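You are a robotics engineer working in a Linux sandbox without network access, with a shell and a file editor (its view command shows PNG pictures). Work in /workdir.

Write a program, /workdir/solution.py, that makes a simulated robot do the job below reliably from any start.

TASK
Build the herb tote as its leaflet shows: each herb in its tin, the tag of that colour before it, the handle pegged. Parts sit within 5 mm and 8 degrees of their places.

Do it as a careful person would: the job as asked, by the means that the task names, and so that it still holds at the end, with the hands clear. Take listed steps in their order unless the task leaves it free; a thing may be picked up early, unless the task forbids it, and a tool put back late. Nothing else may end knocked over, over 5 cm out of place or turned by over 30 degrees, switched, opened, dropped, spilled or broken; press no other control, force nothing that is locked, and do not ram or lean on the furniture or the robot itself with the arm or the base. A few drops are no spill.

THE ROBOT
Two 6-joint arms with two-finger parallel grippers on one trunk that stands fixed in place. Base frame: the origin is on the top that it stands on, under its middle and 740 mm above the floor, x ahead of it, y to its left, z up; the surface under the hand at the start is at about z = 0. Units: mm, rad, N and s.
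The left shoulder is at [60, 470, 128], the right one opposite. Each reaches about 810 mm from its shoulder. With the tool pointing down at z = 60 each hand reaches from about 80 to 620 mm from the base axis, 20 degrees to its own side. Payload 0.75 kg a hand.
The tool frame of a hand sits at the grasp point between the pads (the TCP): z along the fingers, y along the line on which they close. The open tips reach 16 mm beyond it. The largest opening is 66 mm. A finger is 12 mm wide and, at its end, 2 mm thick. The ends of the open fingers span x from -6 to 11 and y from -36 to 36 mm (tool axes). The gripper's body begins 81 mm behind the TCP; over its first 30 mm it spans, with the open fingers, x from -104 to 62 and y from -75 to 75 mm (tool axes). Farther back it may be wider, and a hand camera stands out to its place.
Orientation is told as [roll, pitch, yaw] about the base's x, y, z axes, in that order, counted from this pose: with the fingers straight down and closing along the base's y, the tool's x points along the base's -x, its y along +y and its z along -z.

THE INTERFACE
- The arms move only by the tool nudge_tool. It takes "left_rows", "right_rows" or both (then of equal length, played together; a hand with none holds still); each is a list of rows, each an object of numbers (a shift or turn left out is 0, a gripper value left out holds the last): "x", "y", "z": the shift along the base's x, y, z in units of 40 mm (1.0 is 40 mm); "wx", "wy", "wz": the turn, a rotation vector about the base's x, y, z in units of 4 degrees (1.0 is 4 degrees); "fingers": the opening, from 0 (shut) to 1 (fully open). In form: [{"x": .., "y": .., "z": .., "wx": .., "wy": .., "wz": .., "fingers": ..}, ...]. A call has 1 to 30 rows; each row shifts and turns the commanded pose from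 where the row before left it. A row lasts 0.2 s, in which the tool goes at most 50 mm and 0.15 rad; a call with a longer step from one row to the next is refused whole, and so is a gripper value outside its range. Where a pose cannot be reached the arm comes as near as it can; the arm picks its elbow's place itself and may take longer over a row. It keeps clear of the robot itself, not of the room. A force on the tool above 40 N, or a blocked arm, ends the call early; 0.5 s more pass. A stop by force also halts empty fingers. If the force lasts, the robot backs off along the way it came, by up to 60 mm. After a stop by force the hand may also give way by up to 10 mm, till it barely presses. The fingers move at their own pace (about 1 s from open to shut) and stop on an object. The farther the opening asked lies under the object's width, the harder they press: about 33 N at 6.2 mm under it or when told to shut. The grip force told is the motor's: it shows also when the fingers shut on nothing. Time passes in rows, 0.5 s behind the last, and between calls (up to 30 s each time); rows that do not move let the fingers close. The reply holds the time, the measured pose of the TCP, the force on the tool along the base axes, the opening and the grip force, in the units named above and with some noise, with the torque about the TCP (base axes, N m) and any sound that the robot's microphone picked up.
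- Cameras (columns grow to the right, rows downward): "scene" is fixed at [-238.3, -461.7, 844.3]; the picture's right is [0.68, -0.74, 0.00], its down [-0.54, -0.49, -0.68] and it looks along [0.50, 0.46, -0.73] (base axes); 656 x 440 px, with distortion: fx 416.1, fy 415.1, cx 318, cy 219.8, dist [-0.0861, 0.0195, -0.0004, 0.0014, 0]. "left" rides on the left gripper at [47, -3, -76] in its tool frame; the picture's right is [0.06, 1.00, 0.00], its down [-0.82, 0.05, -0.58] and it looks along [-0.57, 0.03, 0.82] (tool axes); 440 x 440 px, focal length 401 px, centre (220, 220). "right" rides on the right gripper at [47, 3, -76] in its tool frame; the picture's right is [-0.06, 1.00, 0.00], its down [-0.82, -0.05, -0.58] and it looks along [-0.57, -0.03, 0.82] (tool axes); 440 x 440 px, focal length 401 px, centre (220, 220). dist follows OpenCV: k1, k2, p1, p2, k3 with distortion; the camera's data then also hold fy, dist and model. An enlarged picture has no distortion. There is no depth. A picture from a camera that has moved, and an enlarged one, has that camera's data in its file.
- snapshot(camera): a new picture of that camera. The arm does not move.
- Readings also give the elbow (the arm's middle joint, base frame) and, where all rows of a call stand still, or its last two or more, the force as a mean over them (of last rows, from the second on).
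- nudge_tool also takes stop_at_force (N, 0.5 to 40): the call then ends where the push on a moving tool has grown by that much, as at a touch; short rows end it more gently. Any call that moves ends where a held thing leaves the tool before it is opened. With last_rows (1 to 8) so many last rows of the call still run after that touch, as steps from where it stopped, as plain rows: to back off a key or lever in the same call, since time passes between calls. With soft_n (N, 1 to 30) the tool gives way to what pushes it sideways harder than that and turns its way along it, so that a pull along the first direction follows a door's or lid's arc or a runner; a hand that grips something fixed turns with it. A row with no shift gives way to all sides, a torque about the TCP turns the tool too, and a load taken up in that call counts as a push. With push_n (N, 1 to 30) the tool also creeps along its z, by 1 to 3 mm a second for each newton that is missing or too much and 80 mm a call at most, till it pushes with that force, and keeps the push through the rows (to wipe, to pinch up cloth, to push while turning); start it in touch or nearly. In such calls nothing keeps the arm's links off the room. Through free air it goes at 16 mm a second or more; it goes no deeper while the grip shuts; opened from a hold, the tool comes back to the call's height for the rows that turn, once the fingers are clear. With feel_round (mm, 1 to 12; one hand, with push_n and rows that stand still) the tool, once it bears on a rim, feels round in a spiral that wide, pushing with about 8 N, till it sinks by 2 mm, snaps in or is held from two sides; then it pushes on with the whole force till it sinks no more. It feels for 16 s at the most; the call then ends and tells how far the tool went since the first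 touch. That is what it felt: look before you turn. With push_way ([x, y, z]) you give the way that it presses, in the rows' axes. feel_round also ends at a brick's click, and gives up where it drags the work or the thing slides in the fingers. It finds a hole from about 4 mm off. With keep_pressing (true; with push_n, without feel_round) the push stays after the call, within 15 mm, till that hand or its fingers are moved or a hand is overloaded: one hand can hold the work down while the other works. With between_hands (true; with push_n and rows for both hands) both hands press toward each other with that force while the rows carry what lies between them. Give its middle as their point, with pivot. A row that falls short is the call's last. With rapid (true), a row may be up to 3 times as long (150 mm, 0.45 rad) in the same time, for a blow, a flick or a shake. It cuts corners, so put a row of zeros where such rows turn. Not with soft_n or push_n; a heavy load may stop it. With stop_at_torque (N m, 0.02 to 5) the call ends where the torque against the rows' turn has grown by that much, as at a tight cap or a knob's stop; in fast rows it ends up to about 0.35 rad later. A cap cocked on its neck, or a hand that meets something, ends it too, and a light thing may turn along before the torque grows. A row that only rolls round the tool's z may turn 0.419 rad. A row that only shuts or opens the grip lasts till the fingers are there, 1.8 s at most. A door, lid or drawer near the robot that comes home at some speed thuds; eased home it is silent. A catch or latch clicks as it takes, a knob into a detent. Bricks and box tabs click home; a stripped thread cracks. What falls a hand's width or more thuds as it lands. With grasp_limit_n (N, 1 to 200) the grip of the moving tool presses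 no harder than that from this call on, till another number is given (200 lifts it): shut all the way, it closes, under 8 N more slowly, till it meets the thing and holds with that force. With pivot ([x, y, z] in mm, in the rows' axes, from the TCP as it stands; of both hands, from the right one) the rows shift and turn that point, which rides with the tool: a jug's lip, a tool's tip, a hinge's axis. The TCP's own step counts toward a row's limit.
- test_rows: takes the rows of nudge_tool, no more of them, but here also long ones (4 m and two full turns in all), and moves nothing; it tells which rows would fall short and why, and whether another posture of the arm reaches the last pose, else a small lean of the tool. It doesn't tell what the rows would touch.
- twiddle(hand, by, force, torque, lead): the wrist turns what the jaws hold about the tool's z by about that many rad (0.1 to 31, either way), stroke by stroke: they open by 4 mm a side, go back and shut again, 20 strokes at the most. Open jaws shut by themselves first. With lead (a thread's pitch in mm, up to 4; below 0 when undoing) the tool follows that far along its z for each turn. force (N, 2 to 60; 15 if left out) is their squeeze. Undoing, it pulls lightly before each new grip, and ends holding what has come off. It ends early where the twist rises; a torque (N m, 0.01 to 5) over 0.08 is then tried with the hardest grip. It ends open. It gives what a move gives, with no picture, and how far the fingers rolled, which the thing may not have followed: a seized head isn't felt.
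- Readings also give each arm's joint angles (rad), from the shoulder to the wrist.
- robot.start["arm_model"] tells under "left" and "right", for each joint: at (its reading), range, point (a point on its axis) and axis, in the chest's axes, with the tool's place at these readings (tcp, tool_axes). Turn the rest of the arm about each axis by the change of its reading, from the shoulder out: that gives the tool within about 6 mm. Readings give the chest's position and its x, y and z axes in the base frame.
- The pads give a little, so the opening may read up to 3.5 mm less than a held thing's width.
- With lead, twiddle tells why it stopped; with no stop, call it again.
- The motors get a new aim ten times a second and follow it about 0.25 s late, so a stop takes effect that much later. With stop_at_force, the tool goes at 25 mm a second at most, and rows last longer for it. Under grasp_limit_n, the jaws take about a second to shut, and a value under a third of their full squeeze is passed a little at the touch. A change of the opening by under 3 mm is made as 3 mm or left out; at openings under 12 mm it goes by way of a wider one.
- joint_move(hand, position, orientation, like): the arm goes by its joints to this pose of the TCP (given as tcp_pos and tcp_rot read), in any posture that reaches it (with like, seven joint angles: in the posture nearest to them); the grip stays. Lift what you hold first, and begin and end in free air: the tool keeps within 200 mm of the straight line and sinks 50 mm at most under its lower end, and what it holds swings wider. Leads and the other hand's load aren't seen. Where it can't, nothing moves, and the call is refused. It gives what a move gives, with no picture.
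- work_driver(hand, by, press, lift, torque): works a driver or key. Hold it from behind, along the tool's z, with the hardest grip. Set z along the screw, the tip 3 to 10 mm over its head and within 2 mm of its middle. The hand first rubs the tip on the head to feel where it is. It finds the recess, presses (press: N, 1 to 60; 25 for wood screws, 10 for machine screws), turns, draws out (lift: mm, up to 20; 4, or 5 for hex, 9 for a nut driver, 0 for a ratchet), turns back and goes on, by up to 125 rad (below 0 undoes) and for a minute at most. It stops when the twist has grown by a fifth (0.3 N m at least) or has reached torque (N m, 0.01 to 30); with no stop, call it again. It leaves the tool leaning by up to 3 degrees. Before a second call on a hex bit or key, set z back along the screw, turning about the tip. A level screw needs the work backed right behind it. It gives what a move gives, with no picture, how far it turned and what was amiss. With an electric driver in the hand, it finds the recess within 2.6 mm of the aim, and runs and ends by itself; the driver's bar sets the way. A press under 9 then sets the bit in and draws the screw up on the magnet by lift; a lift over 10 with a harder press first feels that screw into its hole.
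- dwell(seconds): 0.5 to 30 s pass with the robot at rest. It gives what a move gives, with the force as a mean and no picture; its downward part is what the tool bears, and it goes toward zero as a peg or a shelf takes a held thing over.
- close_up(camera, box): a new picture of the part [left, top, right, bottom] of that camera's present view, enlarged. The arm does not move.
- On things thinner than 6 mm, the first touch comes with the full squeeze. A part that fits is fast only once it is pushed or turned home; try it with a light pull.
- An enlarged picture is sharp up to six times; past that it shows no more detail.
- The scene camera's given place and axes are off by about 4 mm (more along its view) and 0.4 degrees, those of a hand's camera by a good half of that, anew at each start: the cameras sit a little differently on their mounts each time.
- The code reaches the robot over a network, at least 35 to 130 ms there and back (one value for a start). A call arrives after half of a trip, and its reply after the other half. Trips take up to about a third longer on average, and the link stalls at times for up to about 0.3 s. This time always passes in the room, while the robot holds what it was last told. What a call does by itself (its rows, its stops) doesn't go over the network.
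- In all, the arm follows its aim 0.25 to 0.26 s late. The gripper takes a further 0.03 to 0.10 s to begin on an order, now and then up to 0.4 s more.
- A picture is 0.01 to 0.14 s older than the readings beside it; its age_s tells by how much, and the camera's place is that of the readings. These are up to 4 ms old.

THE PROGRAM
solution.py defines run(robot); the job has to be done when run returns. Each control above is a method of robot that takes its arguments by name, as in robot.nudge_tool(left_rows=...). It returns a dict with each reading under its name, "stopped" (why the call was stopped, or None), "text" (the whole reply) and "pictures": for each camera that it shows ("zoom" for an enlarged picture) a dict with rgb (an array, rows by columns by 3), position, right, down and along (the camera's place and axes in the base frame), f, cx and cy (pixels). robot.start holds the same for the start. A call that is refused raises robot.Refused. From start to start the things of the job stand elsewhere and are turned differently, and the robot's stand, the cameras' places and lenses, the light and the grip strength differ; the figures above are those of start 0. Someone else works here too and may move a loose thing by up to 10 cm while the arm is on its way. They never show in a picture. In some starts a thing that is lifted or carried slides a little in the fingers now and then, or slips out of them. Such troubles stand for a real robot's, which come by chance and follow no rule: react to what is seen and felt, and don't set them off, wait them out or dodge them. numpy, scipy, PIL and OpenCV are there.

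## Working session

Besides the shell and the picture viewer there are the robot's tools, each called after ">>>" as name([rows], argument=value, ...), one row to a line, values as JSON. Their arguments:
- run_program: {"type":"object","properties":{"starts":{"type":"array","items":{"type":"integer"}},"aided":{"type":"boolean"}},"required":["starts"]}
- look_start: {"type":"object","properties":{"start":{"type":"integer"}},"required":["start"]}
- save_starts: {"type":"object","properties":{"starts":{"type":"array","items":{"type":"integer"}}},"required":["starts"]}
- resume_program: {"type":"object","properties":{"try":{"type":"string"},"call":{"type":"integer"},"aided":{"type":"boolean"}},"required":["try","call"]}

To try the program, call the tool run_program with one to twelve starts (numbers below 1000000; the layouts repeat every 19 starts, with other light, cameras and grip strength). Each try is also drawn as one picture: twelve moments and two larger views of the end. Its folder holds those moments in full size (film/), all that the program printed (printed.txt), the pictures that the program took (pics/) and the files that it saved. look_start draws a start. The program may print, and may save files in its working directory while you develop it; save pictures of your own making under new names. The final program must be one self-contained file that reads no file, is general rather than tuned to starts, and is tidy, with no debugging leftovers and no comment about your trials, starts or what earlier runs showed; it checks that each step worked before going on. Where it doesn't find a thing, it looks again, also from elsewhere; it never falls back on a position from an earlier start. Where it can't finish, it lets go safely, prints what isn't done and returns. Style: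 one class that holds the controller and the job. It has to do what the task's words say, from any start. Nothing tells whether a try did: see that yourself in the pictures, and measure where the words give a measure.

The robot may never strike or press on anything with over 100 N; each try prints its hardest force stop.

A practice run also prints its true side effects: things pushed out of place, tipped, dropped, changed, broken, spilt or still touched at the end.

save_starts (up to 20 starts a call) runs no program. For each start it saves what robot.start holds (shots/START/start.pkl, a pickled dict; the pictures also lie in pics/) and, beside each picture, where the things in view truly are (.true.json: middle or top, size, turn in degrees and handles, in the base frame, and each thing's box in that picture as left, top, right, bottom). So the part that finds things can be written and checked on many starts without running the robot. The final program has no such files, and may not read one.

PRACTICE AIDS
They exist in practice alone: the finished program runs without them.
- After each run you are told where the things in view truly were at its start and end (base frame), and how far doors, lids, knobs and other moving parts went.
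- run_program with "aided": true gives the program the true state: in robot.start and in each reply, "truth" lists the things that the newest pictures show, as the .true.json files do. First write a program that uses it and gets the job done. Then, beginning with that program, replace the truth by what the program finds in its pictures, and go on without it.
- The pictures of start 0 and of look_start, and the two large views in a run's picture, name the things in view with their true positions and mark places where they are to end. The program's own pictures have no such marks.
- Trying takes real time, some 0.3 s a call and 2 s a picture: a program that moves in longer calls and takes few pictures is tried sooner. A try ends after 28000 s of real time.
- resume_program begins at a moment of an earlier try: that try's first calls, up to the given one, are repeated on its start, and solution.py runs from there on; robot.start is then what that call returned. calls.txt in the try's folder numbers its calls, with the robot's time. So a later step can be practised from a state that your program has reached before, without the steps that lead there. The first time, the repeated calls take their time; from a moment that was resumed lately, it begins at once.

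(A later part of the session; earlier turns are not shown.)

```bash
cd /workdir; cat src/60_handle.py
```

```text
    # ---------------------------------------------------------------- taking and passing

    def approach(self, hand, tool):
        """Travels to a tool pose, with the other hand out of the way."""
        self.rest(OTHER[hand])
        require(any(self.travel(hand, self.solve(hand, tool)) for _ in range(2)), "no free way was found")

    def advance(self, hand, goal, way):
        """Goes one way to a tool pose, in steps so short that a touch stays light. Tells how far it fell short."""
        short, before = (goal - self.tool(hand))[:3, 3] @ way, np.inf
        while 1 < short < before - 2:
            self.glide(hand, pose(-max(short - 8, 0) * way) @ goal, 6, learn=0)
            short, before = (goal - self.tool(hand))[:3, 3] @ way, short
        return short

    def grasp(self, name, hand, grasp):
        """Shuts a hand on a part, steering by its own camera. Draws back if that fails.

        The handle looks much the same when rolled by a quarter turn, so its width in the fingers has the last word.
        """
        def tool_at(back):
            return skewed(self.where(name), skew) @ grasp.tool @ pose(-back * Z)

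        play, skew = getattr(grasp, "play", PLAYS[0]), getattr(grasp, "skew", 0)
        opening, tips = min(grasp.span + play, FULL_OPENING), 12 * Z[None]
        start = tool_at(STANDOFF + grasp.depth)
        self.set_fingers(hand, min(opening, self.width[hand]))
        self.approach(hand, start)
        self.set_fingers(hand, opening)
        try:
            for back in np.linspace(STANDOFF + grasp.depth, 20, 3 if grasp.depth else 2):
                self.glide(hand, tool_at(back))
                self.settle(hand, tool_at(back), tips, 1.5, 3)
                body, views = self.tracked(name), [self.look(hand)]
                self.fit([body], views)
                require(body.support > 0.35 if body.seen > 20
                        else body.support > 0.6 and body.seen > 8 or self.colour_fits(name, views), "it has moved")
                if body.support > 0.45 and body.seen > 12:
                    self.note(name, body.pose)
            self.settle(hand, tool_at(20), tips, 0.8, 4, tool_at(0)[:3, 2])
            require(self.advance(hand, tool_at(0), tool_at(0)[:3, 2]) < 7 and self.settle(hand, tool_at(0), tips, 1.0, 3) < 4,
                    "the fingers met something")
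            self.set_fingers(hand, 0, GRIP.get(kind_of(name).split()[-1], 200))
            require(abs(self.width[hand] + 1 - grasp.width) < min(5, 0.5 * grasp.width + 0.5), "the fingers missed it")
        except RuntimeError:
            self.setbacks[hand].append(start @ pose((STANDOFF + grasp.depth) * Z))
            self.set_fingers(hand, opening)
            self.glide(hand, start)
            raise
        if name == "handle" and abs(self.width[hand] + 1 - grasp.width) > 2.5 and not self.is_threaded():
            other_side = SHAPES[name].size[1:].sum() - grasp.width
            skew, grasp = skew + np.pi / 2, Record(**{**vars(grasp), "width": other_side, "span": other_side})
        grip = inverse(self.tool(hand)) @ self.where(name) @ pose(rotation=about(X, skew))
        return Record(name=name, grip=grip, grasp=grasp, width=self.width[hand])

    def let_go(self, hand):
        """Opens a hand, as wide as there is room, and draws it back."""
        hold = self.held[hand]
        if hold.name != "handle" or not self.is_threaded():
            self.relax(hand)
        self.parts[hold.name].pose = self.where(hold.name)
        openings = hold.grasp.span + RELEASE + np.array([10, 5, 0])
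        room = hand_gaps(self.obstacles(hand), np.array([self.tool(hand)] * 3), openings)
        del self.held[hand]
        self.set_fingers(hand, openings[np.argmax(np.minimum(room, 5))])
        self.glide(hand, self.tool(hand) @ pose(-(RETREAT + hold.grasp.depth) * Z))

    def check_hold(self, hand):
        hold = self.held[hand]
        if self.width[hand] < max(hold.width - 6, 0.4 * hold.width):
            self.lose(hold.name)
            del self.held[hand]
            self.set_fingers(hand, hold.grasp.width)
            require(False, "it slipped out of the fingers")

    def pick(self, name, hand, grasp):
        self.held[hand] = self.grasp(name, hand, grasp)
        self.glide(hand, pose(LIFT * Z) @ self.tool(hand))
        self.check_hold(hand)

    def hand_over(self, name, taker, grasp, frame):
        giver = OTHER[taker]
        self.approach(giver, frame @ inverse(self.held[giver].grip))
        self.check_hold(giver)
        require(self.measure([name], self.observe([name], self.middle(name)[None], 0.4)), "it was lost from sight")
        self.held[taker] = self.grasp(name, taker, grasp)
        self.let_go(giver)
        self.check_hold(taker)

    def carry(self, name, chain):
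        """Picks a part up, unless it is held, and passes it on as planned. Gives the hand that has it in the end."""
        require(chain.cost < np.inf, "no way to hold it was found")
        hand, grasp = chain.steps[0]
        if hand not in self.held:
            self.pick(name, hand, grasp)
        for number, (hand, grasp) in enumerate(chain.steps[1:]):
            self.hand_over(name, hand, grasp, chain.meetings[number])
        return hand

    # ---------------------------------------------------------------- placing

    def best_placing(self, name, hand, goal):
        """The numbers of the way and the seat that suit a part as it sits in the fingers."""
        cost, (way, seat) = self.placings(hand, name, self.present_grasp(hand), goal)
        require(np.isfinite(cost[0]), "it sat badly in the fingers")
        return way[0], seat[0]

    def set_down(self, name, chain):
        """Takes a part to a place on the table and stands it there, as level as it can be measured to be."""
        hand, goal = self.carry(name, chain), chain.goal
        for look in (True, False):
            way, seat = self.best_placing(name, hand, goal)
            tools = goal.ways[way].moves @ goal.seats[seat] @ inverse(self.held[hand].grip)
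            self.approach(hand, tools[0])
            self.check_hold(hand)
            if look:
                self.measure([name], self.observe([name], self.middle(name)[None], 0.6))
        self.glide(hand, pose(8 * Z) @ tools[-1])
        self.advance(hand, tools[-1], -Z)
        self.let_go(hand)

    def set_aside(self, name):
        for self.bold in (False, True):
            chain = self.plan(name, self.parking(name, self.middle(name)))
            if chain.cost < 30:
                break
        self.set_down(name, chain)

    def fetch(self, name):
        """Gets a part into a hand that can put it in its place, by way of the table if that is easier. Gives the hand."""
        chain = self.next_leg(name)
        if not chain.final:
            self.set_down(name, chain)
            self.locate(name)
            chain = self.plan(name, self.goal(name))
        return self.carry(name, chain)

    def put(self, name, hand):
        """Carries a part to its place in the tote, fits it in and lets go. Backs out if it will not go in."""
        place, hold = PLACES[name], self.held[hand]
        for _ in range(3):
            way, turn = self.best_placing(name, hand, self.goal(name))
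            way, hold.grip = place.ways[way], hold.grip @ inverse(place.turns[turn])
            self.approach(hand, self.seat(name) @ way.moves[0] @ inverse(hold.grip))
            if self.line_up(name, hand, way.stages[0].spots, 1.0) < 8:
                break
        insert = self.thread if name == "handle" else self.insert
        for number, stage in enumerate(way.stages):
            try:
                require(any(insert(name, hand, stage, spread) for spread in (0.4, 0.6, 0.8, 1, 1.3, 1)),
                        "it would not go in")
            except RuntimeError:
                self.setbacks[hand].append(self.seat(name) @ way.moves[-1] @ inverse(hold.grip))
                for move in way.moves[4 * number + 1::-1]:
                    self.glide(hand, self.seat(name) @ move @ inverse(hold.grip), 10, learn=0)
                raise
        if name == "handle":
            self.shuffle(hand)
        self.let_go(hand)
        if name != "handle":
            self.parts[name].pose = self.seat(name)

    def line_up(self, name, hand, spots, error, loose=0 * Z):
        """Measures a held part against its base, to so small an error. Tells how much they were off."""
        def offset():
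            return inverse(self.seat(name)) @ self.where(name)

        self.check_hold(hand)
        before, names = offset(), [name, *PLACES[name].base]
        views = self.observe(names, apply(self.where(name), spots), error, loose)
        seen = self.measure(names + ["floor"], views)
        require(name in seen, "it was lost from sight")
        require(seen.intersection(names[1:]), "its place was lost from sight")
        return np.linalg.norm(step_between(before, offset()) * np.repeat([1, 60], 3))

    def insert(self, name, hand, stage, spread):
        """One try at lowering a part into its place: measures, pecks at each opening and pushes. Tells whether it went in."""
        place, hold = PLACES[name], self.held[hand]
        up, size = self.seat(name)[:3, 2], np.abs(stage.spots).max() + 30

        def tool_at(distance, aside=0 * Z, turn=0.0):
            return pose(aside) @ self.seat(name) @ pose(distance * Z, about(Z, turn)) @ inverse(hold.grip)

        def shifts():
            """Where the part's spots are, from where they belong."""
            return apply(self.where(name), stage.spots) - apply(self.seat(name), stage.spots)

        def sideways():
            return np.cross(np.cross(up, shifts().mean(0)), up)

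        def heights():
            """How far the part's spots have yet to go, as the cameras see it."""
            self.check_hold(hand)
            views = self.glance(self.surroundings(name, apply(self.where(name), stage.spots)))
            self.measure([name, *place.base, "floor"], views)
            return shifts() @ up

        for _ in range(3):
            self.glide(hand, tool_at(stage.hover))
            self.settle(hand, tool_at(stage.hover), apply(hold.grip, stage.spots), 2, 4, up)
            if self.line_up(name, hand, stage.spots, 0.15 + 0.25 * place.play, up) < 6:
                break
        aside = 0 * Z
        for mouth in stage.mouths:
            for peck in range(5):
                stray = spread * min(peck, 2) / 2 * self.random.normal(size=4)
                self.peck(hand, tool_at(mouth, aside + np.cross(up, stray[:3]), stray[3] / size),
                          apply(hold.grip, stage.spots), up, 0.5 * place.play)
                if (shifts() @ up).mean() < mouth - 3.2 and self.advance(hand, tool_at(mouth - 5, sideways()), -up) < 2.5:
                    ahead = heights()
                    if ahead.max() < mouth - 2 and np.ptp(ahead) < 6:
                        aside = sideways() / 2
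                        break
                    if len(ahead) > 2:
                        caught = np.linalg.lstsq(stage.spots, ahead - ahead.mean())[0]
                        aside = aside - 0.9 * self.seat(name)[:3, :3] @ unit(caught)
            else:
                return False
        for _ in range(3):
            short, ahead = self.advance(hand, tool_at(stage.end - 1, aside), -up), heights()
            if ahead.max() < stage.end + 2.5 or short > 4:
                break
        return ahead.max() < stage.end + 4

    def peck(self, hand, tool, spots, back, within):
        """Takes spots of a held part from just before to a little beyond where they are at a tool pose.

        Joints stick and slip, so where one of them alone moves the spots nearly that way, the others hold still.
        """
        q, spot = self.solve(hand, tool), apply(tool, spots.mean(0))
        jacobian = self.jacobian(hand, q, spot)
        rates = back @ jacobian[:3]
        shares = np.abs(rates) / np.linalg.norm(jacobian.T * np.repeat([1, 80], 3), axis=1)
        alone = np.eye(6)[shares.argmax()] / rates[shares.argmax()]
        step = alone if shares.max() > 0.9 else np.linalg.solve(jacobian, np.r_[back, 0 * Z])
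        gate = self.tool(hand, q + 4.5 * step)
        self.glide(hand, gate, 8)
        self.settle(hand, gate, spots, within, 9, unit(jacobian[:3] @ step))
        ahead = (apply(self.tool(hand), spots.mean(0)) - spot) @ back
        self.follow(hand, [self.joints(hand) - (ahead + 6.5) * step], 4, learn=0)

    # ---------------------------------------------------------------- the handle between its boards

    def lean(self, board):
        """How far an end board's hole is, along the tote, from where it would be upright."""
        return apply(inverse(self.seat("handle")) @ self.where(board), HOLE_Z * Z)[0] - PLACES[board].at[0]

    def thread(self, name, hand, stage, spread):
        """One try at getting an end of the handle through a board. Tells whether it went in.

        The board leans away from a touch, so the end creeps on in small circles till it can lean no farther.
        """
        hold, mouth = self.held[hand], stage.mouths[0]
        back = (self.seat(name) @ stage.start)[:3, :3] @ stage.back

        def go(distance, within, aside=0 * Z):
            tool = pose(aside) @ self.seat(name) @ stage.start @ pose(distance * stage.back) @ inverse(hold.grip)
            self.glide(hand, tool, 7, learn=0)
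            self.settle(hand, tool, apply(hold.grip, stage.spots), within, 3, back)
            return tool

        def depth():
            """How far the end has passed the board's face, as that leans now."""
            ahead = (apply(self.where(name), stage.spots[0]) - apply(self.seat(name) @ stage.start, stage.spots[0])) @ back
            return mouth + self.lean(stage.board) * (self.seat(name)[:3, 0] @ back) - ahead

        for _ in range(4):
            go(stage.hover, 1.0)
            if self.line_up(name, hand, stage.spots, 0.4) < 3:
                break
        for step, distance in enumerate(np.arange(stage.hover + depth() + 2.5, mouth - 10, -2.5)):
            go(distance, 0.6, min(0.5 * step, 1.5) * spread * about(back, 2.4 * step) @ unit(np.cross(back, Z)))
        for distance in (mouth - 12, *np.linspace(mouth - 22, stage.end, int((mouth - stage.end) / 25) + 1)):
            self.advance(hand, go(distance, 1.2), -back)
            self.line_up(name, hand, stage.spots[:1], 1.0)
            if depth() < (mouth - distance) / 2 - 3.5:
                return False
        return True

    def handle_shift(self):
        return apply(inverse(self.seat("handle")), self.middle("handle"))[0]

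    def peg_room(self):
        """The least gap that the head of a peg yet to go in will have to its board."""
        extras = [side * (self.handle_shift() - self.lean(board)) for side, board in zip((-1, 1), BOARDS)]
        return HEAD_GAP + min((extra for extra, peg in zip(extras, PEGS) if peg not in self.built), default=0)

    def is_threaded(self):
        ends = apply(inverse(self.seat("handle")) @ self.where("handle"), PEG_HOLES)
        return (np.abs(ends) < (195, 5, 6)).all()

    def shuffle(self, hand):
        """Works the threaded handle to and fro in ever shorter strokes, which leaves the boards upright and it centred."""
        def tool_at(shift):
            return self.seat("handle") @ pose((shift, 0, 1.25)) @ inverse(self.held[hand].grip)

        for _ in range(3):
            self.measure(["handle", *BOARDS, "floor"], self.observe(["handle", *BOARDS], self.key_spots("handle"), 0.5))
            if abs(self.handle_shift()) < 1.2 and self.peg_room() > 1.7 and max(map(abs, map(self.lean, BOARDS))) < 3.5:
                break
            for shift in STROKES:
                self.glide(hand, tool_at(shift), 8, learn=0)
            self.settle(hand, tool_at(0), apply(self.held[hand].grip, PEG_HOLES), 1.0, 3)

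    def even_out(self):
        """Takes hold of the threaded handle to centre it."""
        self.align("handle")
        strokes = Record(moves=pose(np.outer((-10, 10, 0), self.where("handle")[:3, 0])), cost=0)
        chain = self.plan("handle", Record(seats=self.where("handle")[None], costs=np.zeros(1), ways=[strokes]))
        require(chain.cost < np.inf, "no way to hold it was found")
        hand, grasp = chain.steps[0]
        self.held[hand] = self.grasp("handle", hand, grasp)
        self.shuffle(hand)
        self.let_go(hand)
        for peg in set(PEGS).intersection(self.built):
            self.parts[peg].pose = self.seat(peg)
```

```bash
cd /workdir; cat src/00_head.py src/15_parts.py src/17_colours.py src/19_places.py
```

```text
"""Builds the herb tote with two arms, from camera pictures and joint readings.

Lengths are in mm and angles in rad. Poses are 4 x 4 matrices in the base frame.
"""
import functools
import itertools
from types import SimpleNamespace as Record

import cv2
import numpy as np
from scipy.ndimage import map_coordinates
from scipy.spatial import ConvexHull
from scipy.spatial.transform import Rotation

HANDS = ("left", "right")
OTHER = {"left": "right", "right": "left"}
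SIDE = {"left": 1.0, "right": -1.0}
X, Y, Z = np.eye(3)

SHOULDER = {hand: np.array([60.0, 470.0 * SIDE[hand], 128.0]) for hand in HANDS}
UPPER_ARM, FOREARM, HAND_LENGTH = np.array([59.55, 0.0, 300.0]), 300.0, 199.8
JOINT_LOW = np.array([-2.6, -1.6, 0.42, -2.98, 0.16, -2.98])
JOINT_HIGH = np.array([2.6, 1.18, 2.85, 2.98, 2.15, 2.98])
FULL_OPENING, TIP = 66.0, 17.0
SWING = np.array([400, 400, 320, 110, 200, 50])  # about how many mm a radian of each joint moves the hand

# A soft joint rests SAG * load behind its aim, give or take PLAY + PLAY_GAIN * |load|.
SAG = np.array([0.0, -2.6, -2.4, -11.0, -7.0, 0.0]) * 1e-3
PLAY = np.array([2.3, 3.8, 4.5, 2.8, 3.0, 2.8]) * 1e-3
PLAY_GAIN = np.array([0.0, 1.4, 0.4, 0.0, 0.0, 0.0]) * 1e-3

REST = {hand: np.array([0.3 * SIDE[hand], -0.5, 1.6, 0.0, 1.7, 0.0]) for hand in HANDS}
# Where the left camera goes to survey its half of the table (x, y, z), and the spot that it faces (x, y).
SURVEY = np.array([(200, 560, 430, 480, 380), (230, 420, 430, 330, 650), (180, 330, 430, 430, 80),
                   (380, 100, 420, 380, 420), (330, 60, 430, 400, 20), (130, 60, 420, 140, 0),
                   (130, 220, 430, 130, 200), (300, 260, 450, 300, 260), (470, 300, 440, 600, 280),
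                   (480, 470, 430, 620, 500), (420, 420, 450, 180, 340), (330, 480, 450, 330, 480),
                   (400, 660, 430, 470, 680), (170, 640, 430, 180, 640), (290, 230, 400, 70, 300)], float)
AIM_DOUBT = 0.002  # how far a camera's aim may still be off after calibration
LEAFLET_ZONE, LEAFLET_FACING = np.array([590.0, 70.0, 130.0]), np.array([-0.866, 0.0, 0.5])


def require(condition, trouble):
    if not condition:
        raise RuntimeError(trouble)


def unit(v):
    return v / np.maximum(np.linalg.norm(v, axis=-1, keepdims=True), 1e-12)


def joined(records):
    return Record(**{key: np.concatenate([vars(record)[key] for record in records]) for key in vars(records[0])})


def chosen_rows(record, rows):
    return Record(**{key: value[rows] for key, value in vars(record).items()})


def skew(v):
    x, y, z = np.moveaxis(np.asarray(v, float), -1, 0)
    zero = np.zeros_like(x)
    return np.stack([zero, -z, y, z, zero, -x, -y, x, zero], -1).reshape(x.shape + (3, 3))


def spin(vector):
    """The rotation matrices of rotation vectors."""
    angle = np.maximum(np.linalg.norm(vector, axis=-1), 1e-12)[..., None, None]
    cross = skew(vector) / angle
    return np.eye(3) + np.sin(angle) * cross + (1 - np.cos(angle)) * cross @ cross


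def about(axis, angle):
    return spin(np.multiply.outer(angle, axis))


def spin_of(rotation):
    return Rotation.from_matrix(rotation).as_rotvec()


def pose(position=(0, 0, 0), rotation=np.eye(3)):
    position = np.asarray(position, float)
    result = np.zeros(np.broadcast_shapes(position.shape[:-1], rotation.shape[:-2]) + (4, 4))
    result[..., :3, :3], result[..., :3, 3], result[..., 3, 3] = rotation, position, 1
    return result


def inverse(frame):
    back = np.swapaxes(frame[..., :3, :3], -1, -2)
    return pose(-(back @ frame[..., :3, 3:])[..., 0], back)


def apply(frame, points):
    return points @ np.swapaxes(frame[..., :3, :3], -1, -2) + (
        frame[:3, 3] if frame.ndim == 2 else frame[..., None, :3, 3])


def moved(frame, step):
    """A pose shifted by step[:3] and turned about its own origin by step[3:], in base axes."""
    return pose(frame[..., :3, 3] + step[..., :3], spin(step[..., 3:]) @ frame[..., :3, :3])


def step_between(start, end):
    turn = spin_of(end[..., :3, :3] @ np.swapaxes(start[..., :3, :3], -1, -2))
    return np.concatenate([end[..., :3, 3] - start[..., :3, 3], turn], -1)



# -------------------------------------------------------------------- the parts

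def depth_in(solids, points):
    """How deep points lie in a set of solids; negative outside."""
    return -np.min([(points @ solid.planes[:, :3].T + solid.planes[:, 3]).max(-1) for solid in solids], axis=0)


def creases(solids, spacing, least):
    """Points and directions along those edges that remain when solids are joined; at least so many to an edge."""
    rows, turn = [], (np.arange(24) + 0.5) * np.pi / 12
    for a, b in np.concatenate([solid.ridges for solid in solids]):
        along, count = unit(b - a), max(least, round(np.linalg.norm(b - a) / spacing))
        across = unit(np.cross(along, np.eye(3)[np.abs(along).argmin()]))
        points = a + np.outer((np.arange(count) + 0.5) / count, b - a)
        inside = (depth_in(solids, points[:, None] + 0.5 * about(along, turn) @ across) > 0).mean(1)
        rows += [np.r_[point, along] for point in points[(np.abs(inside - 0.5) > 0.1) & (inside < 0.95)]]
    rows = np.array(rows)
    return rows[np.unique(rows[:, :3].round(), axis=0, return_index=True)[1]]


def circle(radius, z, x=0.0, count=24):
    points = ring(radius, 0, count)
    return np.hstack([points + (x, 0, z), np.cross(Z, points) / radius])


def shape(colours, rests, pieces, circles=(), outline=(), spacing=6.0, least=1, block=False):
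    """A part's model: convex solids, sharp edges, and the (z, radius) outline of a round one.

    Each of its rests is a rotation vector, a height above the table, and the level at which it shows best.
    """
    solids, corners = [convex(piece) for piece in pieces], np.vstack(pieces)
    middle, size = (corners.min(0) + corners.max(0)) / 2, np.ptp(corners, axis=0)
    edged = [convex(corners)] if block else solids
    core = middle + size * np.random.default_rng(0).uniform(-0.5, 0.5, (1500, 3))
    return Record(colours=colours.split(), rests=rests, solids=solids, corners=corners, middle=middle, size=size,
                  dots=dots_on(edged, 9.0), core=core[depth_in(solids, core) > 0][:150],
                  outline=np.reshape(outline, (-1, 2)), bulk=gather([(None, np.eye(4), solid) for solid in solids]),
                  edges=np.vstack(([] if len(outline) else [creases(edged, spacing, least)]) + list(circles)))


def both(piece, axis):
    return [piece, piece * (1 - 2 * axis)]


def slab(half, *corners):
    """A prism, 2 * half thick along x, from its (y, z) corners."""
    return np.array([(x, y, z) for x in (-half, half) for y, z in corners], float)


def web(x):
    """The holder's wood between two holes."""
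    wedge = np.vstack([box((x - half, x + half), (y,), (0, 16)) for half, y in ((3.75, 9), (22, 28))])
    return [np.clip(piece, -131.5, 131.5) for piece in both(wedge, Y) + [box((x - 3.75, x + 3.75), (-9, 9), (0, 16))]]


def plug(colours, top, radius):
    """A herb: its root ball, and its leaves as an upright ellipsoid."""
    cuts = [(76 + (top - 76) * height, radius * width) for height, width in ((0, 0.8), (0.4, 1), (0.6, 1), (0.85, 0.75), (1, 0.3))]
    leaves = [drum(lower, low, high, upper) for (low, lower), (high, upper) in zip(cuts, cuts[1:])]
    return shape("soil " + colours, [(UPRIGHT, 0, 70)] + lying(Y, 22), [drum(19, 0, 76, 22)] + leaves,
                 [circle(19, 0)], np.linspace((5, 19.2), (70, 21.8), 14))


def lying(axis, level):
    return [(side * np.pi / 2 * axis, 0, level) for side in (1, -1)]


def kind_of(name):
    return name.rstrip(" 12")


UPRIGHT, TAG_THICKNESS = 0 * Z, 3.0
SLOT_X, SLAT_Y, TIN_X, PEG_X = 151.5, 43.0, (-96.0, -32.0, 32.0, 96.0), 167.5
DECK, NOTCH_Z, HOLE_Z, HEAD_GAP = 14.0, 53.5, 193.25, 3.0
COLOURS, HERBS = ("blue", "pink", "yellow", "white"), ("basil", "sage", "chives", "parsley")
SHAPES = {
    "floor": shape("pine", [(UPRIGHT, 0, 30)],
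                   [box((-158, 158), (-42, 42), (0, DECK))] + both(box((-170, 170), (42, 50), (0, 36)), Y)
                   + both(box((158, 170), (-42, 42), (0, 36)), X) + both(box((133, 145), (-42, 42), (DECK, 36)), X)),
    "holder": shape("brown", [(UPRIGHT, 0, 14)], both(box((-131.5, 131.5), (28, 41), (0, 16)), Y)
                    + [piece for x in range(-128, 129, 64) for piece in web(x)],
                    [circle(28.25, 16, x) for x in TIN_X], block=True),
    "board": shape("green", [(UPRIGHT, 5, 60)] + lying(Y, 10),
                   [box((-6, 6), (-41, 41), (0, 24)), box((-6, 6), (-56, 56), (24, NOTCH_Z)),
                             box((-6, 6), (-38.5, 38.5), (NOTCH_Z, 74)),
                             slab(6, (-34, 74), (34, 74), (21.2, 185), (-21.2, 185)),
                             slab(6, (-21, 201.5), (21, 201.5), (21, 212), (13, 220), (-13, 220), (-21, 212))]
                   + both(box((-6, 6), (47.5, 56), (NOTCH_Z, 74)), Y) + both(box((-6, 6), (10, 21), (185, 201.5)), Y)),
    "slat": shape("pine", [(UPRIGHT, 5, 34)] + lying(X, 7),
                  [box((-172, 172), (-4, 4), (12, 34)), box((-145, 145), (-4, 4), (0, 12))]
                  + both(box((159, 172), (-4, 4), (0, 12)), X), least=4),
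    "handle": shape("brown", [(UPRIGHT, 19, 31), (UPRIGHT, 0, 12), (np.pi / 2 * X, 0, 16)],
                    [box((-184, 184), (-9, 9), (-7, 7))],
                    [circle(4.4, z, x, 20) for x in (-PEG_X, PEG_X) for z in (-7, 7)], least=11),
    "peg": shape("red", [(UPRIGHT, 0, 30), (np.pi * X, 0, 14)] + lying(1.1 * Y, 7),
                 [drum(3.45, 0, 22), drum(7, 22, 37), drum(7, 37, 40, 5)],
                 [circle(1.8, 0, count=6), circle(6.9, 22, count=16), circle(5, 40, count=16)],
                 [(z, 3.45) for z in range(5, 21, 2)] + [(z, 7) for z in range(23, 37, 2)]),
    "stand": shape("brown pine", [(UPRIGHT, 0, 24)], [box((-100, 100), (-52, 52), (0, 26))]),
    "rail": shape("brown", [(UPRIGHT, 0, 6)], [box((-125, 125), (-20, 20), (0, 7)), box((-125, 125), (-4, 4), (7, 33))]),
    "rack": shape("brown", [(UPRIGHT, 0, 6)], [box((-100, 100), (-56, 56), (0, 5))] + both(box((85, 100), (-56, 56), (5, 19)), X)),
    "basil": plug("basil", 126, 23.5), "sage": plug("sage", 132, 23),
    "chives": plug("chives blossom", 148, 21.5), "parsley": plug("parsley", 124, 24.5)}
for colour in COLOURS:
    shades = "yellow lemon" if colour == "yellow" else colour
    SHAPES[colour + " tin"] = shape(shades, [(UPRIGHT, 0, 14), (np.pi / 2 * Y, 0, 30)], [drum(26.5, 0, 80)], [circle(26, 0), circle(26.3, 77.3), circle(25.3, 80)],
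                                    [(z, 26) for z in range(6, 76, 5)])
    SHAPES[colour + " tag"] = shape(shades, [(-2.3 * X, 0, 18)],
                                    [box((-22, 22), (-TAG_THICKNESS, 0), (-19, 19)), box((-12, 12), (0, 13), (1.8, 4.8)),
                                     box((-12, 12), (10.5, 13), (-11, 1.8))], spacing=3.0)


# -------------------------------------------------------------------- the colours

# Logarithms of brightness against the table, of red over green and of blue over green; then their spreads:
# of the brightness, of the colour's strength, of its hue.
PALETTE = {"table": (-0.05, 0.055, -0.06, 0.23, 0.045, 0.028), "black": (-1.0, -0.02, 0.03, 0.5, 0.07, 0.07),
           "white": (0.65, 0.015, -0.03, 0.25, 0.04, 0.03), "pine": (0.25, 0.21, -0.32, 0.4, 0.08, 0.028),
           "brown": (-0.05, 0.31, -0.34, 0.4, 0.09, 0.028), "green": (0.25, -0.16, -0.2, 0.4, 0.06, 0.04),
           "red": (-0.2, 0.98, -0.08, 0.35, 0.22, 0.07), "blue": (0.2, -0.31, 0.3, 0.45, 0.11, 0.06),
           "pink": (0.3, 0.43, 0.19, 0.45, 0.13, 0.05), "yellow": (0.2, 0.13, -0.92, 0.45, 0.22, 0.06),
           "soil": (-1.0, 0.16, -0.15, 0.28, 0.07, 0.05), "basil": (-0.65, -0.57, -1.2, 0.4, 0.22, 0.08),
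           "sage": (-0.85, 0.18, 0.37, 0.4, 0.11, 0.06), "chives": (-0.55, -0.42, -0.62, 0.4, 0.17, 0.06),
           "blossom": (0.15, 0.3, 0.28, 0.4, 0.1, 0.04), "parsley": (-1.25, -0.62, -0.74, 0.35, 0.22, 0.1),
           "lemon": (0.75, -0.01, -0.5, 0.22, 0.14, 0.04)}
PAPER = 230.0
WOODS = ("pine", "brown")
CELL, VOXEL, LIGHT_CELL = 2.5, 4.0, 20.0
TABLE_LOW, TABLE_HIGH = np.array([-40.0, -620.0]), np.array([720.0, 760.0])
PARKING = ((40, -470), (540, 470))  # the table is sure to reach from one arm's foot to the other's


# -------------------------------------------------------------------- the leaflet

def stage(spots, mouths, end, hover, back=Z, start=np.eye(4), board=None):
    """A straight push, against the direction `back`, of a part whose spots have to fit into openings.

    Distances count from the pose `start`: the part waits at `hover`, meets an opening at each mouth and stops at `end`.
    An opening in an end board gives way, as that board can lean.
    """
    return Record(spots=np.array(spots, float), mouths=mouths, end=end, hover=hover, back=back, start=start, board=board)


def way_in(stages, cost=0.0):
    moves = [each.start @ pose(distance * each.back) for each in stages
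             for distance in (each.hover, each.mouths[0], (each.mouths[0] + each.end) / 2, each.end)]
    return Record(stages=stages, moves=np.array([pose(35 * Z) @ moves[0]] + moves), cost=cost)


def lowering(spots, mouths, drops):
    """The ways of a part that goes straight down and may be let go at any of these heights."""
    return [way_in([stage(spots, mouths, drop, mouths[0] + HOVER)], 0.15 * (drop - drops[0])) for drop in drops]


def threading(end):
    """The handle goes slanted over one board into the other's hole, is levelled, and is drawn back into the first."""
    hole = pose((end * SLOT_X, 0, 1.25))
    slanted = hole @ pose(rotation=about(Y, end * SLANT)) @ pose(-end * SLOT_X * X)
    return way_in([stage([end * 182 * X], (38.5,), -50, 50, -end * X, slanted, BOARDS[end > 0]),
                   stage([-end * 182 * X, end * 100 * X], (38.5,), 0, 50, end * X, pose(1.25 * Z), BOARDS[end < 0])])


def fitting(base, at, play, turns, ways, feature=(0, 0, 0)):
    """Where a part belongs: at a spot of its base, or midway between the same feature of two bases.

    It has so much play there, and looks the same after any of the turns.
    """
    return Record(base=base, at=np.array(at, float), play=play, turns=pose(rotation=turns), ways=ways,
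                  feature=np.array(feature, float))


SLANT, STROKES = 0.125, (9, -9, 8, -7, 4, -2, 0)  # how the handle is tilted to thread it, and worked to centre it
PEG_HOLES = np.outer((-PEG_X, PEG_X), X)
ONE_WAY, TWO_WAYS, ANY_WAY = (about(Z, np.arange(count) * 2 * np.pi / count) for count in (1, 2, 24))
BOARDS, SLATS, PEGS = ((kind + " 1", kind + " 2") for kind in ("board", "slat", "peg"))
TINS, TAGS = (tuple(colour + kind for colour in COLOURS) for kind in (" tin", " tag"))
STEPS = (("holder",), BOARDS, TINS, HERBS, SLATS, TAGS, ("handle", PEGS[0], "handle", PEGS[1]))
PLACES = {"holder": fitting(("floor",), DECK * Z, 1, TWO_WAYS, lowering(box((-120, 120), (-41, 41), (0,)), (22,), (0, 3)))}
for name, x in zip(BOARDS, (-SLOT_X, SLOT_X)):
    PLACES[name] = fitting(("floor",), (x, 0, DECK), 0.5, TWO_WAYS, lowering([-25 * Y, 25 * Y], (22,), (0,)))
for name, x in zip(TINS, TIN_X):
    PLACES[name] = fitting(("holder",), x * X, 1.5, ANY_WAY, lowering([0 * Z], (16,), (0, 6)))
for name, tin in zip(HERBS, TINS):
    PLACES[name] = fitting((tin,), 4 * Z, 1.5, ANY_WAY, lowering([0 * Z], (76,), (20, 26, 34, 44)))
for name, y in zip(SLATS, (SLAT_Y, -SLAT_Y)):
    PLACES[name] = fitting(BOARDS, -12 * Z, 0.5, TWO_WAYS,
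                           lowering([(x, 0, 8) for x in (-SLOT_X, SLOT_X)], (32.5, 20.5), (0, 8, 14)), (0, y, NOTCH_Z))
for name, x in zip(TAGS, TIN_X):
    PLACES[name] = fitting(("slat 2",), (x, -5.25, 32.2), 1.2, ONE_WAY, lowering([(0, 5, -10)], (21, 13), (0, 5)))
PLACES["handle"] = fitting(BOARDS, -1.25 * Z, 0.8, np.vstack([TWO_WAYS, TWO_WAYS @ about(X, np.pi)]),
                           [threading(-1), threading(1)], HOLE_Z * Z)
for name, x in zip(PEGS, (-PEG_X, PEG_X)):
    PLACES[name] = fitting(("handle",), (x, 0, -15), 0.6, ANY_WAY, lowering([0 * Z], (22,), (0, 5, 10, 14)))
SEARCH_ORDER = BOARDS + SLATS + ("holder", "handle", "stand", "rack", "rail") + TINS + HERBS + TAGS + PEGS
```

```bash
cd /workdir; cat src/40_fit.py src/25_world.py src/30_camera.py
```

```text
    # ---------------------------------------------------------------- measuring parts by their edges

    def blockers(self, view, without=()):
        """All that may stand between a camera and what it looks at."""
        arms = [entry for hand in HANDS
                for entry in self.arm_solids(hand, self.motors(hand, view.told[hand]) + self.offset[hand],
                                             view.width[hand])]
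        world = gather(arms + self.fixed_solids() + self.part_solids(without) + [("room", np.eye(4), self.leaflet)])
        world.planes[(world.planes @ np.r_[view.pose[:3, 3], 1]).max(1) < 12, :, 3] = 1e6
        return world

    def tones(self, view):
        """The picture as logarithms of brightness and of two colour ratios."""
        if not hasattr(view, "tones"):
            view.tones = cv2.transform(np.log(view.rgb * self.gain[view.camera] + np.float32(12)),
                                       np.array([[0.25, 0.5, 0.25], [1, -1, 0], [0, -1, 1]]))
        return view.tones

    @staticmethod
    def edges_of(model, frame, eye):
        """Points on a part's edges and outline as seen from an eye, and the edges' directions."""
        local = apply(inverse(frame), eye)
        edges, (z, radius) = [model.edges], model.outline.T
        for side in (1, -1):
            angle = np.arctan2(local[1], local[0]) + side * np.arccos(np.minimum(radius / np.hypot(*local[:2]), 1))
            edges.append(np.c_[radius * np.cos(angle), radius * np.sin(angle), z, np.outer(np.ones(len(z)), Z)])
        edges = np.vstack(edges)
        return apply(frame, edges[:, :3]), edges[:, 3:] @ frame[:3, :3].T

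    def edges_seen(self, model, frame, view, world):
        """The points on a part's edges that a view shows, with the directions along and across the edges."""
        eye = view.pose[:3, 3]
        points, along = self.edges_of(model, frame, eye)
        pixels, sight = self.project(view, points), points - eye
        across = np.cross(unit(sight), along)
        seen = np.flatnonzero(((pixels > 3) & (pixels < view.size - 4)).all(1)
                              & (np.linalg.norm(across, axis=1) > 0.15) & (sight @ view.pose[:3, 2] > 40))
        if len(seen):
            seen = seen[~hidden(model.bulk, apply(inverse(frame), eye), apply(inverse(frame), points[seen]),
                                1.2 if len(model.outline) else 0.3)]
            seen = seen[~hidden(world, eye, points[seen], 0.3)]
        return points[seen], along[seen], unit(across[seen])

    def edge_marks(self, model, frame, view, world, reach):
        """For points on a part's edges: where across them, within reach, the picture changes, and how much."""
        points, along, across = self.edges_seen(model, frame, view, world)
        if len(points) < 4:
            return None
        sight = points - view.pose[:3, 3]
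        grain = np.median(np.linalg.norm(sight, axis=1)) / view.focal
        step = max(reach / 24, 0.5 * grain)
        half = max(round(reach / step), 4) + 3
        offsets = np.arange(-half, half + 1) * step
        picture = cv2.GaussianBlur(self.tones(view), (0, 0), max(0.6, 0.8 * step / grain))
        spots = self.project(view, points[:, None, None] + offsets[:, None, None] * across[:, None, None]
                             + np.array([[-1.2], [0], [1.2]]) * along[:, None, None]).astype(np.float32)
        profile = cv2.remap(picture, spots.reshape(len(points), -1, 2), None, cv2.INTER_LINEAR,
                            borderMode=cv2.BORDER_REPLICATE).reshape(len(points), -1, 3, 3).mean(2)
        change = np.linalg.norm((profile[:, 4:] - profile[:, :-4]) * (1, 1.3, 1.3), axis=-1)
        before, here, after = change[:, :-2], change[:, 1:-1], change[:, 2:]
        strength = np.where((here > before) & (here >= after), here ** 2 / (here ** 2 + 0.06 ** 2), 0)
        strength *= np.sqrt(here / (here + 0.15))
        places = offsets[3:-3] + step * (after - before) / np.maximum(2 * (2 * here - before - after), 1e-6)
        best = np.argsort(-strength, axis=1)[:, :6]
        return Record(points=points, across=across, grain=np.full(len(points), grain),
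                      places=np.take_along_axis(places, best, 1), strength=np.take_along_axis(strength, best, 1),
                      turns=np.cross(sight, across) @ view.pose[:3, :2])

    @staticmethod
    def mark_fit(marks, shifts, blur):
        """How well each of an edge point's marks agrees with that point shifted across its edge."""
        width = np.hypot(blur, 0.8 * marks.grain)[:, None]
        return marks.strength * np.exp(-0.5 * ((marks.places - shifts[..., None]) / width) ** 2)

    def best_shift(self, marks, slopes, reach, caution):
        """Tries many poses, given in units of their doubt, for the one that meets the most edges."""
        chosen = self.random.permutation(len(slopes))[:500]
        marks, slopes = chosen_rows(marks, chosen), slopes[chosen]
        grid = np.linspace(-1.5 * reach, 1.5 * reach, 121)
        tries = self.random.normal(size=(2000, slopes.shape[1])) * np.linspace(0, 1.3, 2000)[:, None]
        scale = np.sqrt((slopes ** 2).mean(0)) + 1e-6
        for blur in np.geomspace(max(reach / 7, 0.7), 0.7, 4):
            table = self.mark_fit(marks, grid[:, None], blur).max(-1)
            table[[0, -1]] = table.mean(0)
            cells = np.clip((tries @ slopes.T - grid[0]) / (grid[1] - grid[0]) + 0.5, 0, 120).astype(np.int16)
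            score = table[cells, np.arange(len(slopes))].mean(1) - caution * (tries ** 2).sum(1)
            leaders = tries[np.argsort(-score)[:30]]
            shake = self.random.normal(size=(900, len(scale))) * np.minimum(0.45 * blur / scale, 0.5)
            tries = np.vstack([leaders, np.tile(leaders, (30, 1)) + shake])
        return leaders[0]

    def fit(self, bodies, views, worlds=None):
        """Fits the poses of parts to the edges in pictures, and notes how well these bear each one out.

        A body has a model, a pose, a name, and its doubt: a pivot and a 6 x 6 matrix of likely steps about it.
        """
        worlds = worlds or [[self.blockers(view, [body.name]) for view in views] for body in bodies]
        count, views = 6 * len(bodies), [Record(**{**vars(view), "tones": self.tones(view)}) for view in views]
        starts, eyes = [body.pose for body in bodies], [view.pose for view in views]
        values, mixed = np.zeros(count + 2 * len(views)), len({view.camera for view in views}) > 1
        wobble = [np.hypot(AIM_DOUBT, mixed * 1.2 / np.linalg.norm(eye[:3, 3] - bodies[0].pivot)) for eye in eyes]
        for stage in range(3):
            found, searches = [], []
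            for b, body in enumerate(bodies):
                turns = skew(apply(body.pose, body.model.corners) - body.pivot) @ body.doubt[3:]
                sweep = np.linalg.norm(body.doubt[:3]) + 0.7 * np.linalg.norm(turns, axis=(1, 2)).mean()
                reach = np.clip(1.5 * sweep, 4, 25) if stage == 0 else 4.0 - stage
                for v, view in enumerate(views):
                    marks = self.edge_marks(body.model, body.pose, view, worlds[b][v], reach)
                    if marks:
                        marks.slopes = np.zeros((len(marks.points), len(values)))
                        marks.slopes[:, 6 * b:6 * b + 6] = np.c_[
                            marks.across, np.cross(marks.points - body.pivot, marks.across)] @ body.doubt
                        marks.slopes[:, count + 2 * v:count + 2 * v + 2] = -wobble[v] * marks.turns
                        marks.view, marks.body = np.full((2, len(marks.points)), [[v], [b]])
                        found.append(marks)
                body.support, body.seen = 0.0, 0
                searches.append((slice(6 * b, 6 * b + 6), reach, 0.003))
            if not found:
                return None
            marks, origin = joined(found), values * (stage > 0)
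            aims = [(slice(k, k + 2), 4.0, 0.015) for k in range(count, len(values), 2) if mixed and len(views) < 15]
            for columns, reach, caution in aims * (len(bodies) > 1) + searches + aims if stage == 0 else ():
                own, values[columns] = chosen_rows(marks, marks.slopes[:, columns].any(1)), 0
                if len(own.points):
                    own.places = own.places - (own.slopes @ values)[:, None]
                    values[columns] = self.best_shift(own, own.slopes[:, columns], reach, caution + 1.5 / len(own.points))
            for blur in ((1.2, 0.9), (0.9, 0.7, 0.5, 0.5), (0.5, 0.4, 0.4))[stage]:
                agreement = self.mark_fit(marks, marks.slopes @ (values - origin), blur)
                wanted = np.take_along_axis(marks.places, agreement.argmax(1)[:, None], 1)[:, 0]
                weighted = marks.slopes.T * agreement.max(1) / (0.7 ** 2 + (2 * marks.grain) ** 2)
                certainty = weighted @ marks.slopes + np.eye(len(values))
                values = np.linalg.solve(certainty, weighted @ (wanted + marks.slopes @ origin))
            for b, body in enumerate(bodies):
                body.pose = moved(pose(body.pivot), body.doubt @ values[6 * b:6 * b + 6]) @ pose(-body.pivot) @ starts[b]
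            for v, view in enumerate(views):
                view.pose = eyes[v] @ pose(rotation=spin(np.r_[wobble[v] * values[count + 2 * v:][:2], 0]))
        agreement = self.mark_fit(marks, marks.slopes @ (values - origin), 0.5).max(1)
        for b, body in enumerate(bodies):
            if (marks.body == b).any():
                body.support, body.seen = agreement[marks.body == b].mean(), (marks.body == b).sum()
        return Record(marks=marks, views=views, agreement=agreement, covariance=np.linalg.inv(certainty))
    # ---------------------------------------------------------------- the world as solids

    def arm_solids(self, hand, q=None, opening=None):
        frames = self.links(hand, self.joints(hand) if q is None else q)
        return ([(hand, frames[link], solid) for link, solid in ARM_SOLIDS if link < 5]
                + hand_solids(frames[5], self.width[hand] if opening is None else opening))

    @staticmethod
    def fixed_solids():
        return ([("trunk", np.eye(4), solid) for solid in TRUNK]
                + [("foot", pose(SHOULDER[hand] * [1, 1, 0]), solid) for hand in HANDS for solid in FOOT])

    def part_solids(self, without=()):
        return [(name, self.where(name), solid) for name, part in self.parts.items()
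                if name not in without for solid in part.shape.solids]

    def where(self, name):
        for hand, hold in self.held.items():
            if hold.name == name:
                return self.tool(hand) @ hold.grip
        return self.parts[name].pose

    def obstacles(self, hand, without=(), other_arm=True):
        """All that this arm has to keep clear of, apart from what it holds."""
        without = list(without) + ([self.held[hand].name] if hand in self.held else [])
        room = [("room", np.eye(4), solid) for solid in [TABLE] + self.room]
        room += [("foot", pose(SHOULDER[side] * [1, 1, 0]), KEEP_OUT) for side in HANDS]
        return gather(self.part_solids(without) + self.fixed_solids() + room
                      + (self.arm_solids(OTHER[hand]) if other_arm else []))

    def load(self, hand):
        hold = self.held.get(hand)
        return apply(hold.grip, self.parts[hold.name].shape.dots) if hold else None

    def clearance(self, hand, q, world, balls, enough=25.0):
        """The least gap of the arm, at each set of joint angles, to the world and to itself."""
        frames = self.links(hand, np.atleast_2d(q))
        near = apply(frames[5], balls[:, :3])
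        arm = [(apply(frames[link], part[:, :3]), part[:, 3] + 4) for link, part in ARM_BALLS[2:] if link < 5]
        points = np.concatenate([near] + [at for at, _ in arm], 1)
        gap = gaps(world, points, np.concatenate([balls[:, 3]] + [radius for _, radius in arm]), enough)
        for link, length, radius in ((1, 300, 42), (2, 235, 30)):
            local = apply(inverse(frames[link]), near)
            local[..., 2] -= np.clip(local[..., 2], 0, length)
            gap = np.minimum(gap, 3 * ((np.linalg.norm(local, axis=-1) - balls[:, 3]).min(1) - radius + 4))
        return gap

    def route(self, hand, goal, world, balls):
        """Joint waypoints to a goal through free air, or None. Trees grow from both ends, ever closer to things."""
        reach = SWING + 0.6 * max(0.0, np.linalg.norm(balls[:, :3], axis=1).max() - 150)
        ends = np.array([self.joints(hand), goal])
        at_ends, margin, lane = self.clearance(hand, ends, world, balls), 18.0, 0.0

        def free_share(a, b):
            """How much of each straight way between two postures is free."""
            a, b = np.broadcast_arrays(a, b)
            counts, done = np.ceil(np.abs(b - a) @ reach / 18 + 1e-6), np.zeros(len(a))
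            rows = np.arange(len(a))
            while len(rows):
                shares = np.minimum((done[rows, None] + np.arange(1, 7)) / counts[rows, None], 1)
                q = (a[rows, None] + shares[..., None] * (b - a)[rows, None]).reshape(-1, 6)
                beyond = np.maximum(np.abs(q[:, None] - ends) @ reach - lane, 0)
                needed = np.minimum(margin, (at_ends - 1 + 0.08 * beyond).min(1))
                steps = (self.clearance(hand, q, world, balls, margin + 1) > needed).reshape(-1, 6).cumprod(1).sum(1)
                done[rows] += steps
                rows = rows[(steps == 6) & (done[rows] < counts[rows])]
            return np.minimum(done / counts, 1)

        def grow(tree, targets):
            """Extends a tree toward targets. Gives the new nodes' numbers and how far each got."""
            near = np.linalg.norm((tree.nodes - targets[:, None]) * reach, axis=-1).argmin(1)
            shares = free_share(tree.nodes[near], targets)[:, None]
            tree.nodes = np.vstack([tree.nodes, tree.nodes[near] + shares * (targets - tree.nodes[near])])
            tree.parents += list(near)
            return np.arange(-len(targets), 0) + len(tree.nodes), shares[:, 0]

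        def branch(tree, node):
            return [tree.nodes[node]] + (branch(tree, tree.parents[node]) if node else [])

        def shortened(path):
            path, kept = np.vstack([np.linspace(a, b, 3)[:2] for a, b in zip(path, path[1:])] + [path[-1]]), [0]
            while kept[-1] < len(path) - 1:
                whole = np.flatnonzero(free_share(path[kept[-1]], path[kept[-1] + 1:]) == 1)
                kept.append(kept[-1] + 1 + whole.max(initial=0))
            return path[kept]

        trees = [Record(nodes=end[None], parents=[0]) for end in ends]
        if free_share(ends[:1], ends[1:]) == 1:
            return ends[1:]
        for turn in range(90):
            tree, other = trees[turn % 2], trees[1 - turn % 2]
            margin, lane = np.clip(21 - turn / 3, 8, 18), np.clip(6 * turn - 20, 0, 70)
            q = tree.nodes[self.random.integers(len(tree.nodes), size=30)]
            shifted = pose(self.random.normal(size=(15, 3)) * 45 + 35 * Z) @ self.tool(hand, q[:15]) @ pose(-15 * Z)
            shifted[:2] = pose(50 * Z) @ self.tool(hand, q[0]), self.tool(hand, q[1]) @ pose(-50 * Z)
            q = np.vstack([self.solve(hand, shifted), q[15:] + self.random.normal(size=(15, 6)) * 45 / np.maximum(reach, 130)])
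            q = self.random.permutation(q[self.leeway(hand, q) > 0.03])[:16]
            fresh, shares = grow(tree, q)
            fresh = fresh[np.argsort(-shares)[:8]]
            met, shares = grow(other, tree.nodes[fresh])
            if (shares == 1).any():
                path = branch(tree, fresh[shares.argmax()])[::-1] + branch(other, met[shares.argmax()])[1:]
                return shortened(shortened(path[::2 * (turn % 2) - 1])[::-1])[1:]
        return None

    def travel(self, hand, goal):
        """Goes to a set of joint angles through free air, slower where it is tight. Tells whether it got there."""
        world, balls = self.obstacles(hand), hand_balls(self.width[hand], self.load(hand))
        path = self.route(hand, goal, world, balls)
        if path is None:
            return False
        path = np.vstack([np.linspace(a, b, int(np.abs(b - a) @ SWING / 30) + 2)[1:]
                          for a, b in zip([self.joints(hand), *path], path)])
        gap = np.pad(self.clearance(hand, path, world, balls), 2, "edge")
        return self.follow(hand, path, np.clip(1.7 * np.min([gap[k:k + len(path)] for k in range(5)], 0), 14, 40))
    # ---------------------------------------------------------------- cameras

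    @staticmethod
    def given_pose(picture):
        axes = np.array([picture["right"], picture["down"], picture["along"]], float).T
        return pose(picture["position"], Rotation.from_matrix(axes).as_matrix())

    def place_view(self, view):
        """Works out where the camera truly was."""
        view.tool = view.given
        if view.camera in HANDS:
            view.tool = self.tool(view.camera, self.motors(view.camera, view.told[view.camera]) + self.offset[view.camera])
        view.pose = view.tool @ self.mount[view.camera]

    def look(self, camera, window=None):
        """A picture without distortion: all that the camera sees, or an enlarged window of it."""
        height, width = self.lens[camera]["rgb"].shape[:2]
        window = [0, 0, width, height] if window is None else [int(round(edge)) for edge in window]
        picture = self.call("close_up", camera=camera, box=window)["pictures"]["zoom"]
        if camera in HANDS:
            self.told[camera] = self.given_pose(picture) @ inverse(self.given_mount[camera])
            self.read[camera] = self.motors(camera, self.told[camera])
        return self.view_of(camera, picture)

    def view_of(self, camera, picture):
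        """A picture's lens, with the camera and the arms as they stand now."""
        view = Record(camera=camera, rgb=np.ascontiguousarray(picture["rgb"], np.uint8), focal=picture["f"],
                      size=np.array(picture["rgb"].shape[1::-1]), centre=np.array([picture["cx"], picture["cy"]]) - 0.5,
                      given=self.given_pose(picture), told=dict(self.told), width=dict(self.width))
        self.place_view(view)
        return view

    def look_at(self, camera, points, border=1.08):
        """An enlarged picture round some points, or None where the camera can't have them in view."""
        whole = self.view_of(camera, self.lens[camera])
        pixels, size = self.project(whole, points), whole.size
        if ((pixels > 0) & (pixels < size)).all(1).mean() < 0.1:
            return None
        low, high = np.clip(pixels.min(0), 0, size), np.clip(pixels.max(0), 0, size)
        half = size / 2 * np.clip(((high - low) / size).max() * border, 1 / 6, 1)
        middle = np.clip((low + high) / 2, half, size - half)
        return self.look(camera, np.r_[middle - half, middle + half])

    @staticmethod
    def project(view, points):
        local = (points - view.pose[:3, 3]) @ view.pose[:3, :3]
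        return local[..., :2] / np.maximum(local[..., 2:], 1.0) * view.focal + view.centre

    @staticmethod
    def rays(view, pixels):
        return np.c_[(pixels - view.centre) / view.focal, np.ones(len(pixels))] @ view.pose[:3, :3].T

    def aiming(self, hand, eyes, targets, rolls):
        """Joint angles that put the hand's camera at the eyes, facing the targets."""
        along = unit(np.asarray(targets, float) - eyes)
        outward = unit((eyes - SHOULDER[hand]) * [1, 1, 0])
        right = unit(np.cross(-outward - Z, along))
        axes = np.stack([right, np.cross(along, right), along], -1) @ about(Z, rolls)
        return self.solve(hand, pose(eyes, axes) @ inverse(self.mount[hand]))

    def vantages(self, hand, target, near, far, count=5000):
        """Free postures in which the hand's camera faces a spot."""
        ways = unit(self.random.normal(size=(count, 3)))
        ways[:, 2] = np.abs(ways[:, 2])
        eyes = target + ways * self.random.uniform(near, far, (count, 1))
        q = self.aiming(hand, eyes, target, self.random.uniform(-np.pi, np.pi, count))
        q = q[(self.leeway(hand, q) > 0.1) & (q[:, 4] > 0.55) & (np.abs(q[:, 0] + 0.3 * SIDE[hand]) < 1.6)][:160]
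        return q[self.clearance(hand, q, self.obstacles(hand), hand_balls(FULL_OPENING), 36) > 35] if len(q) else q
```

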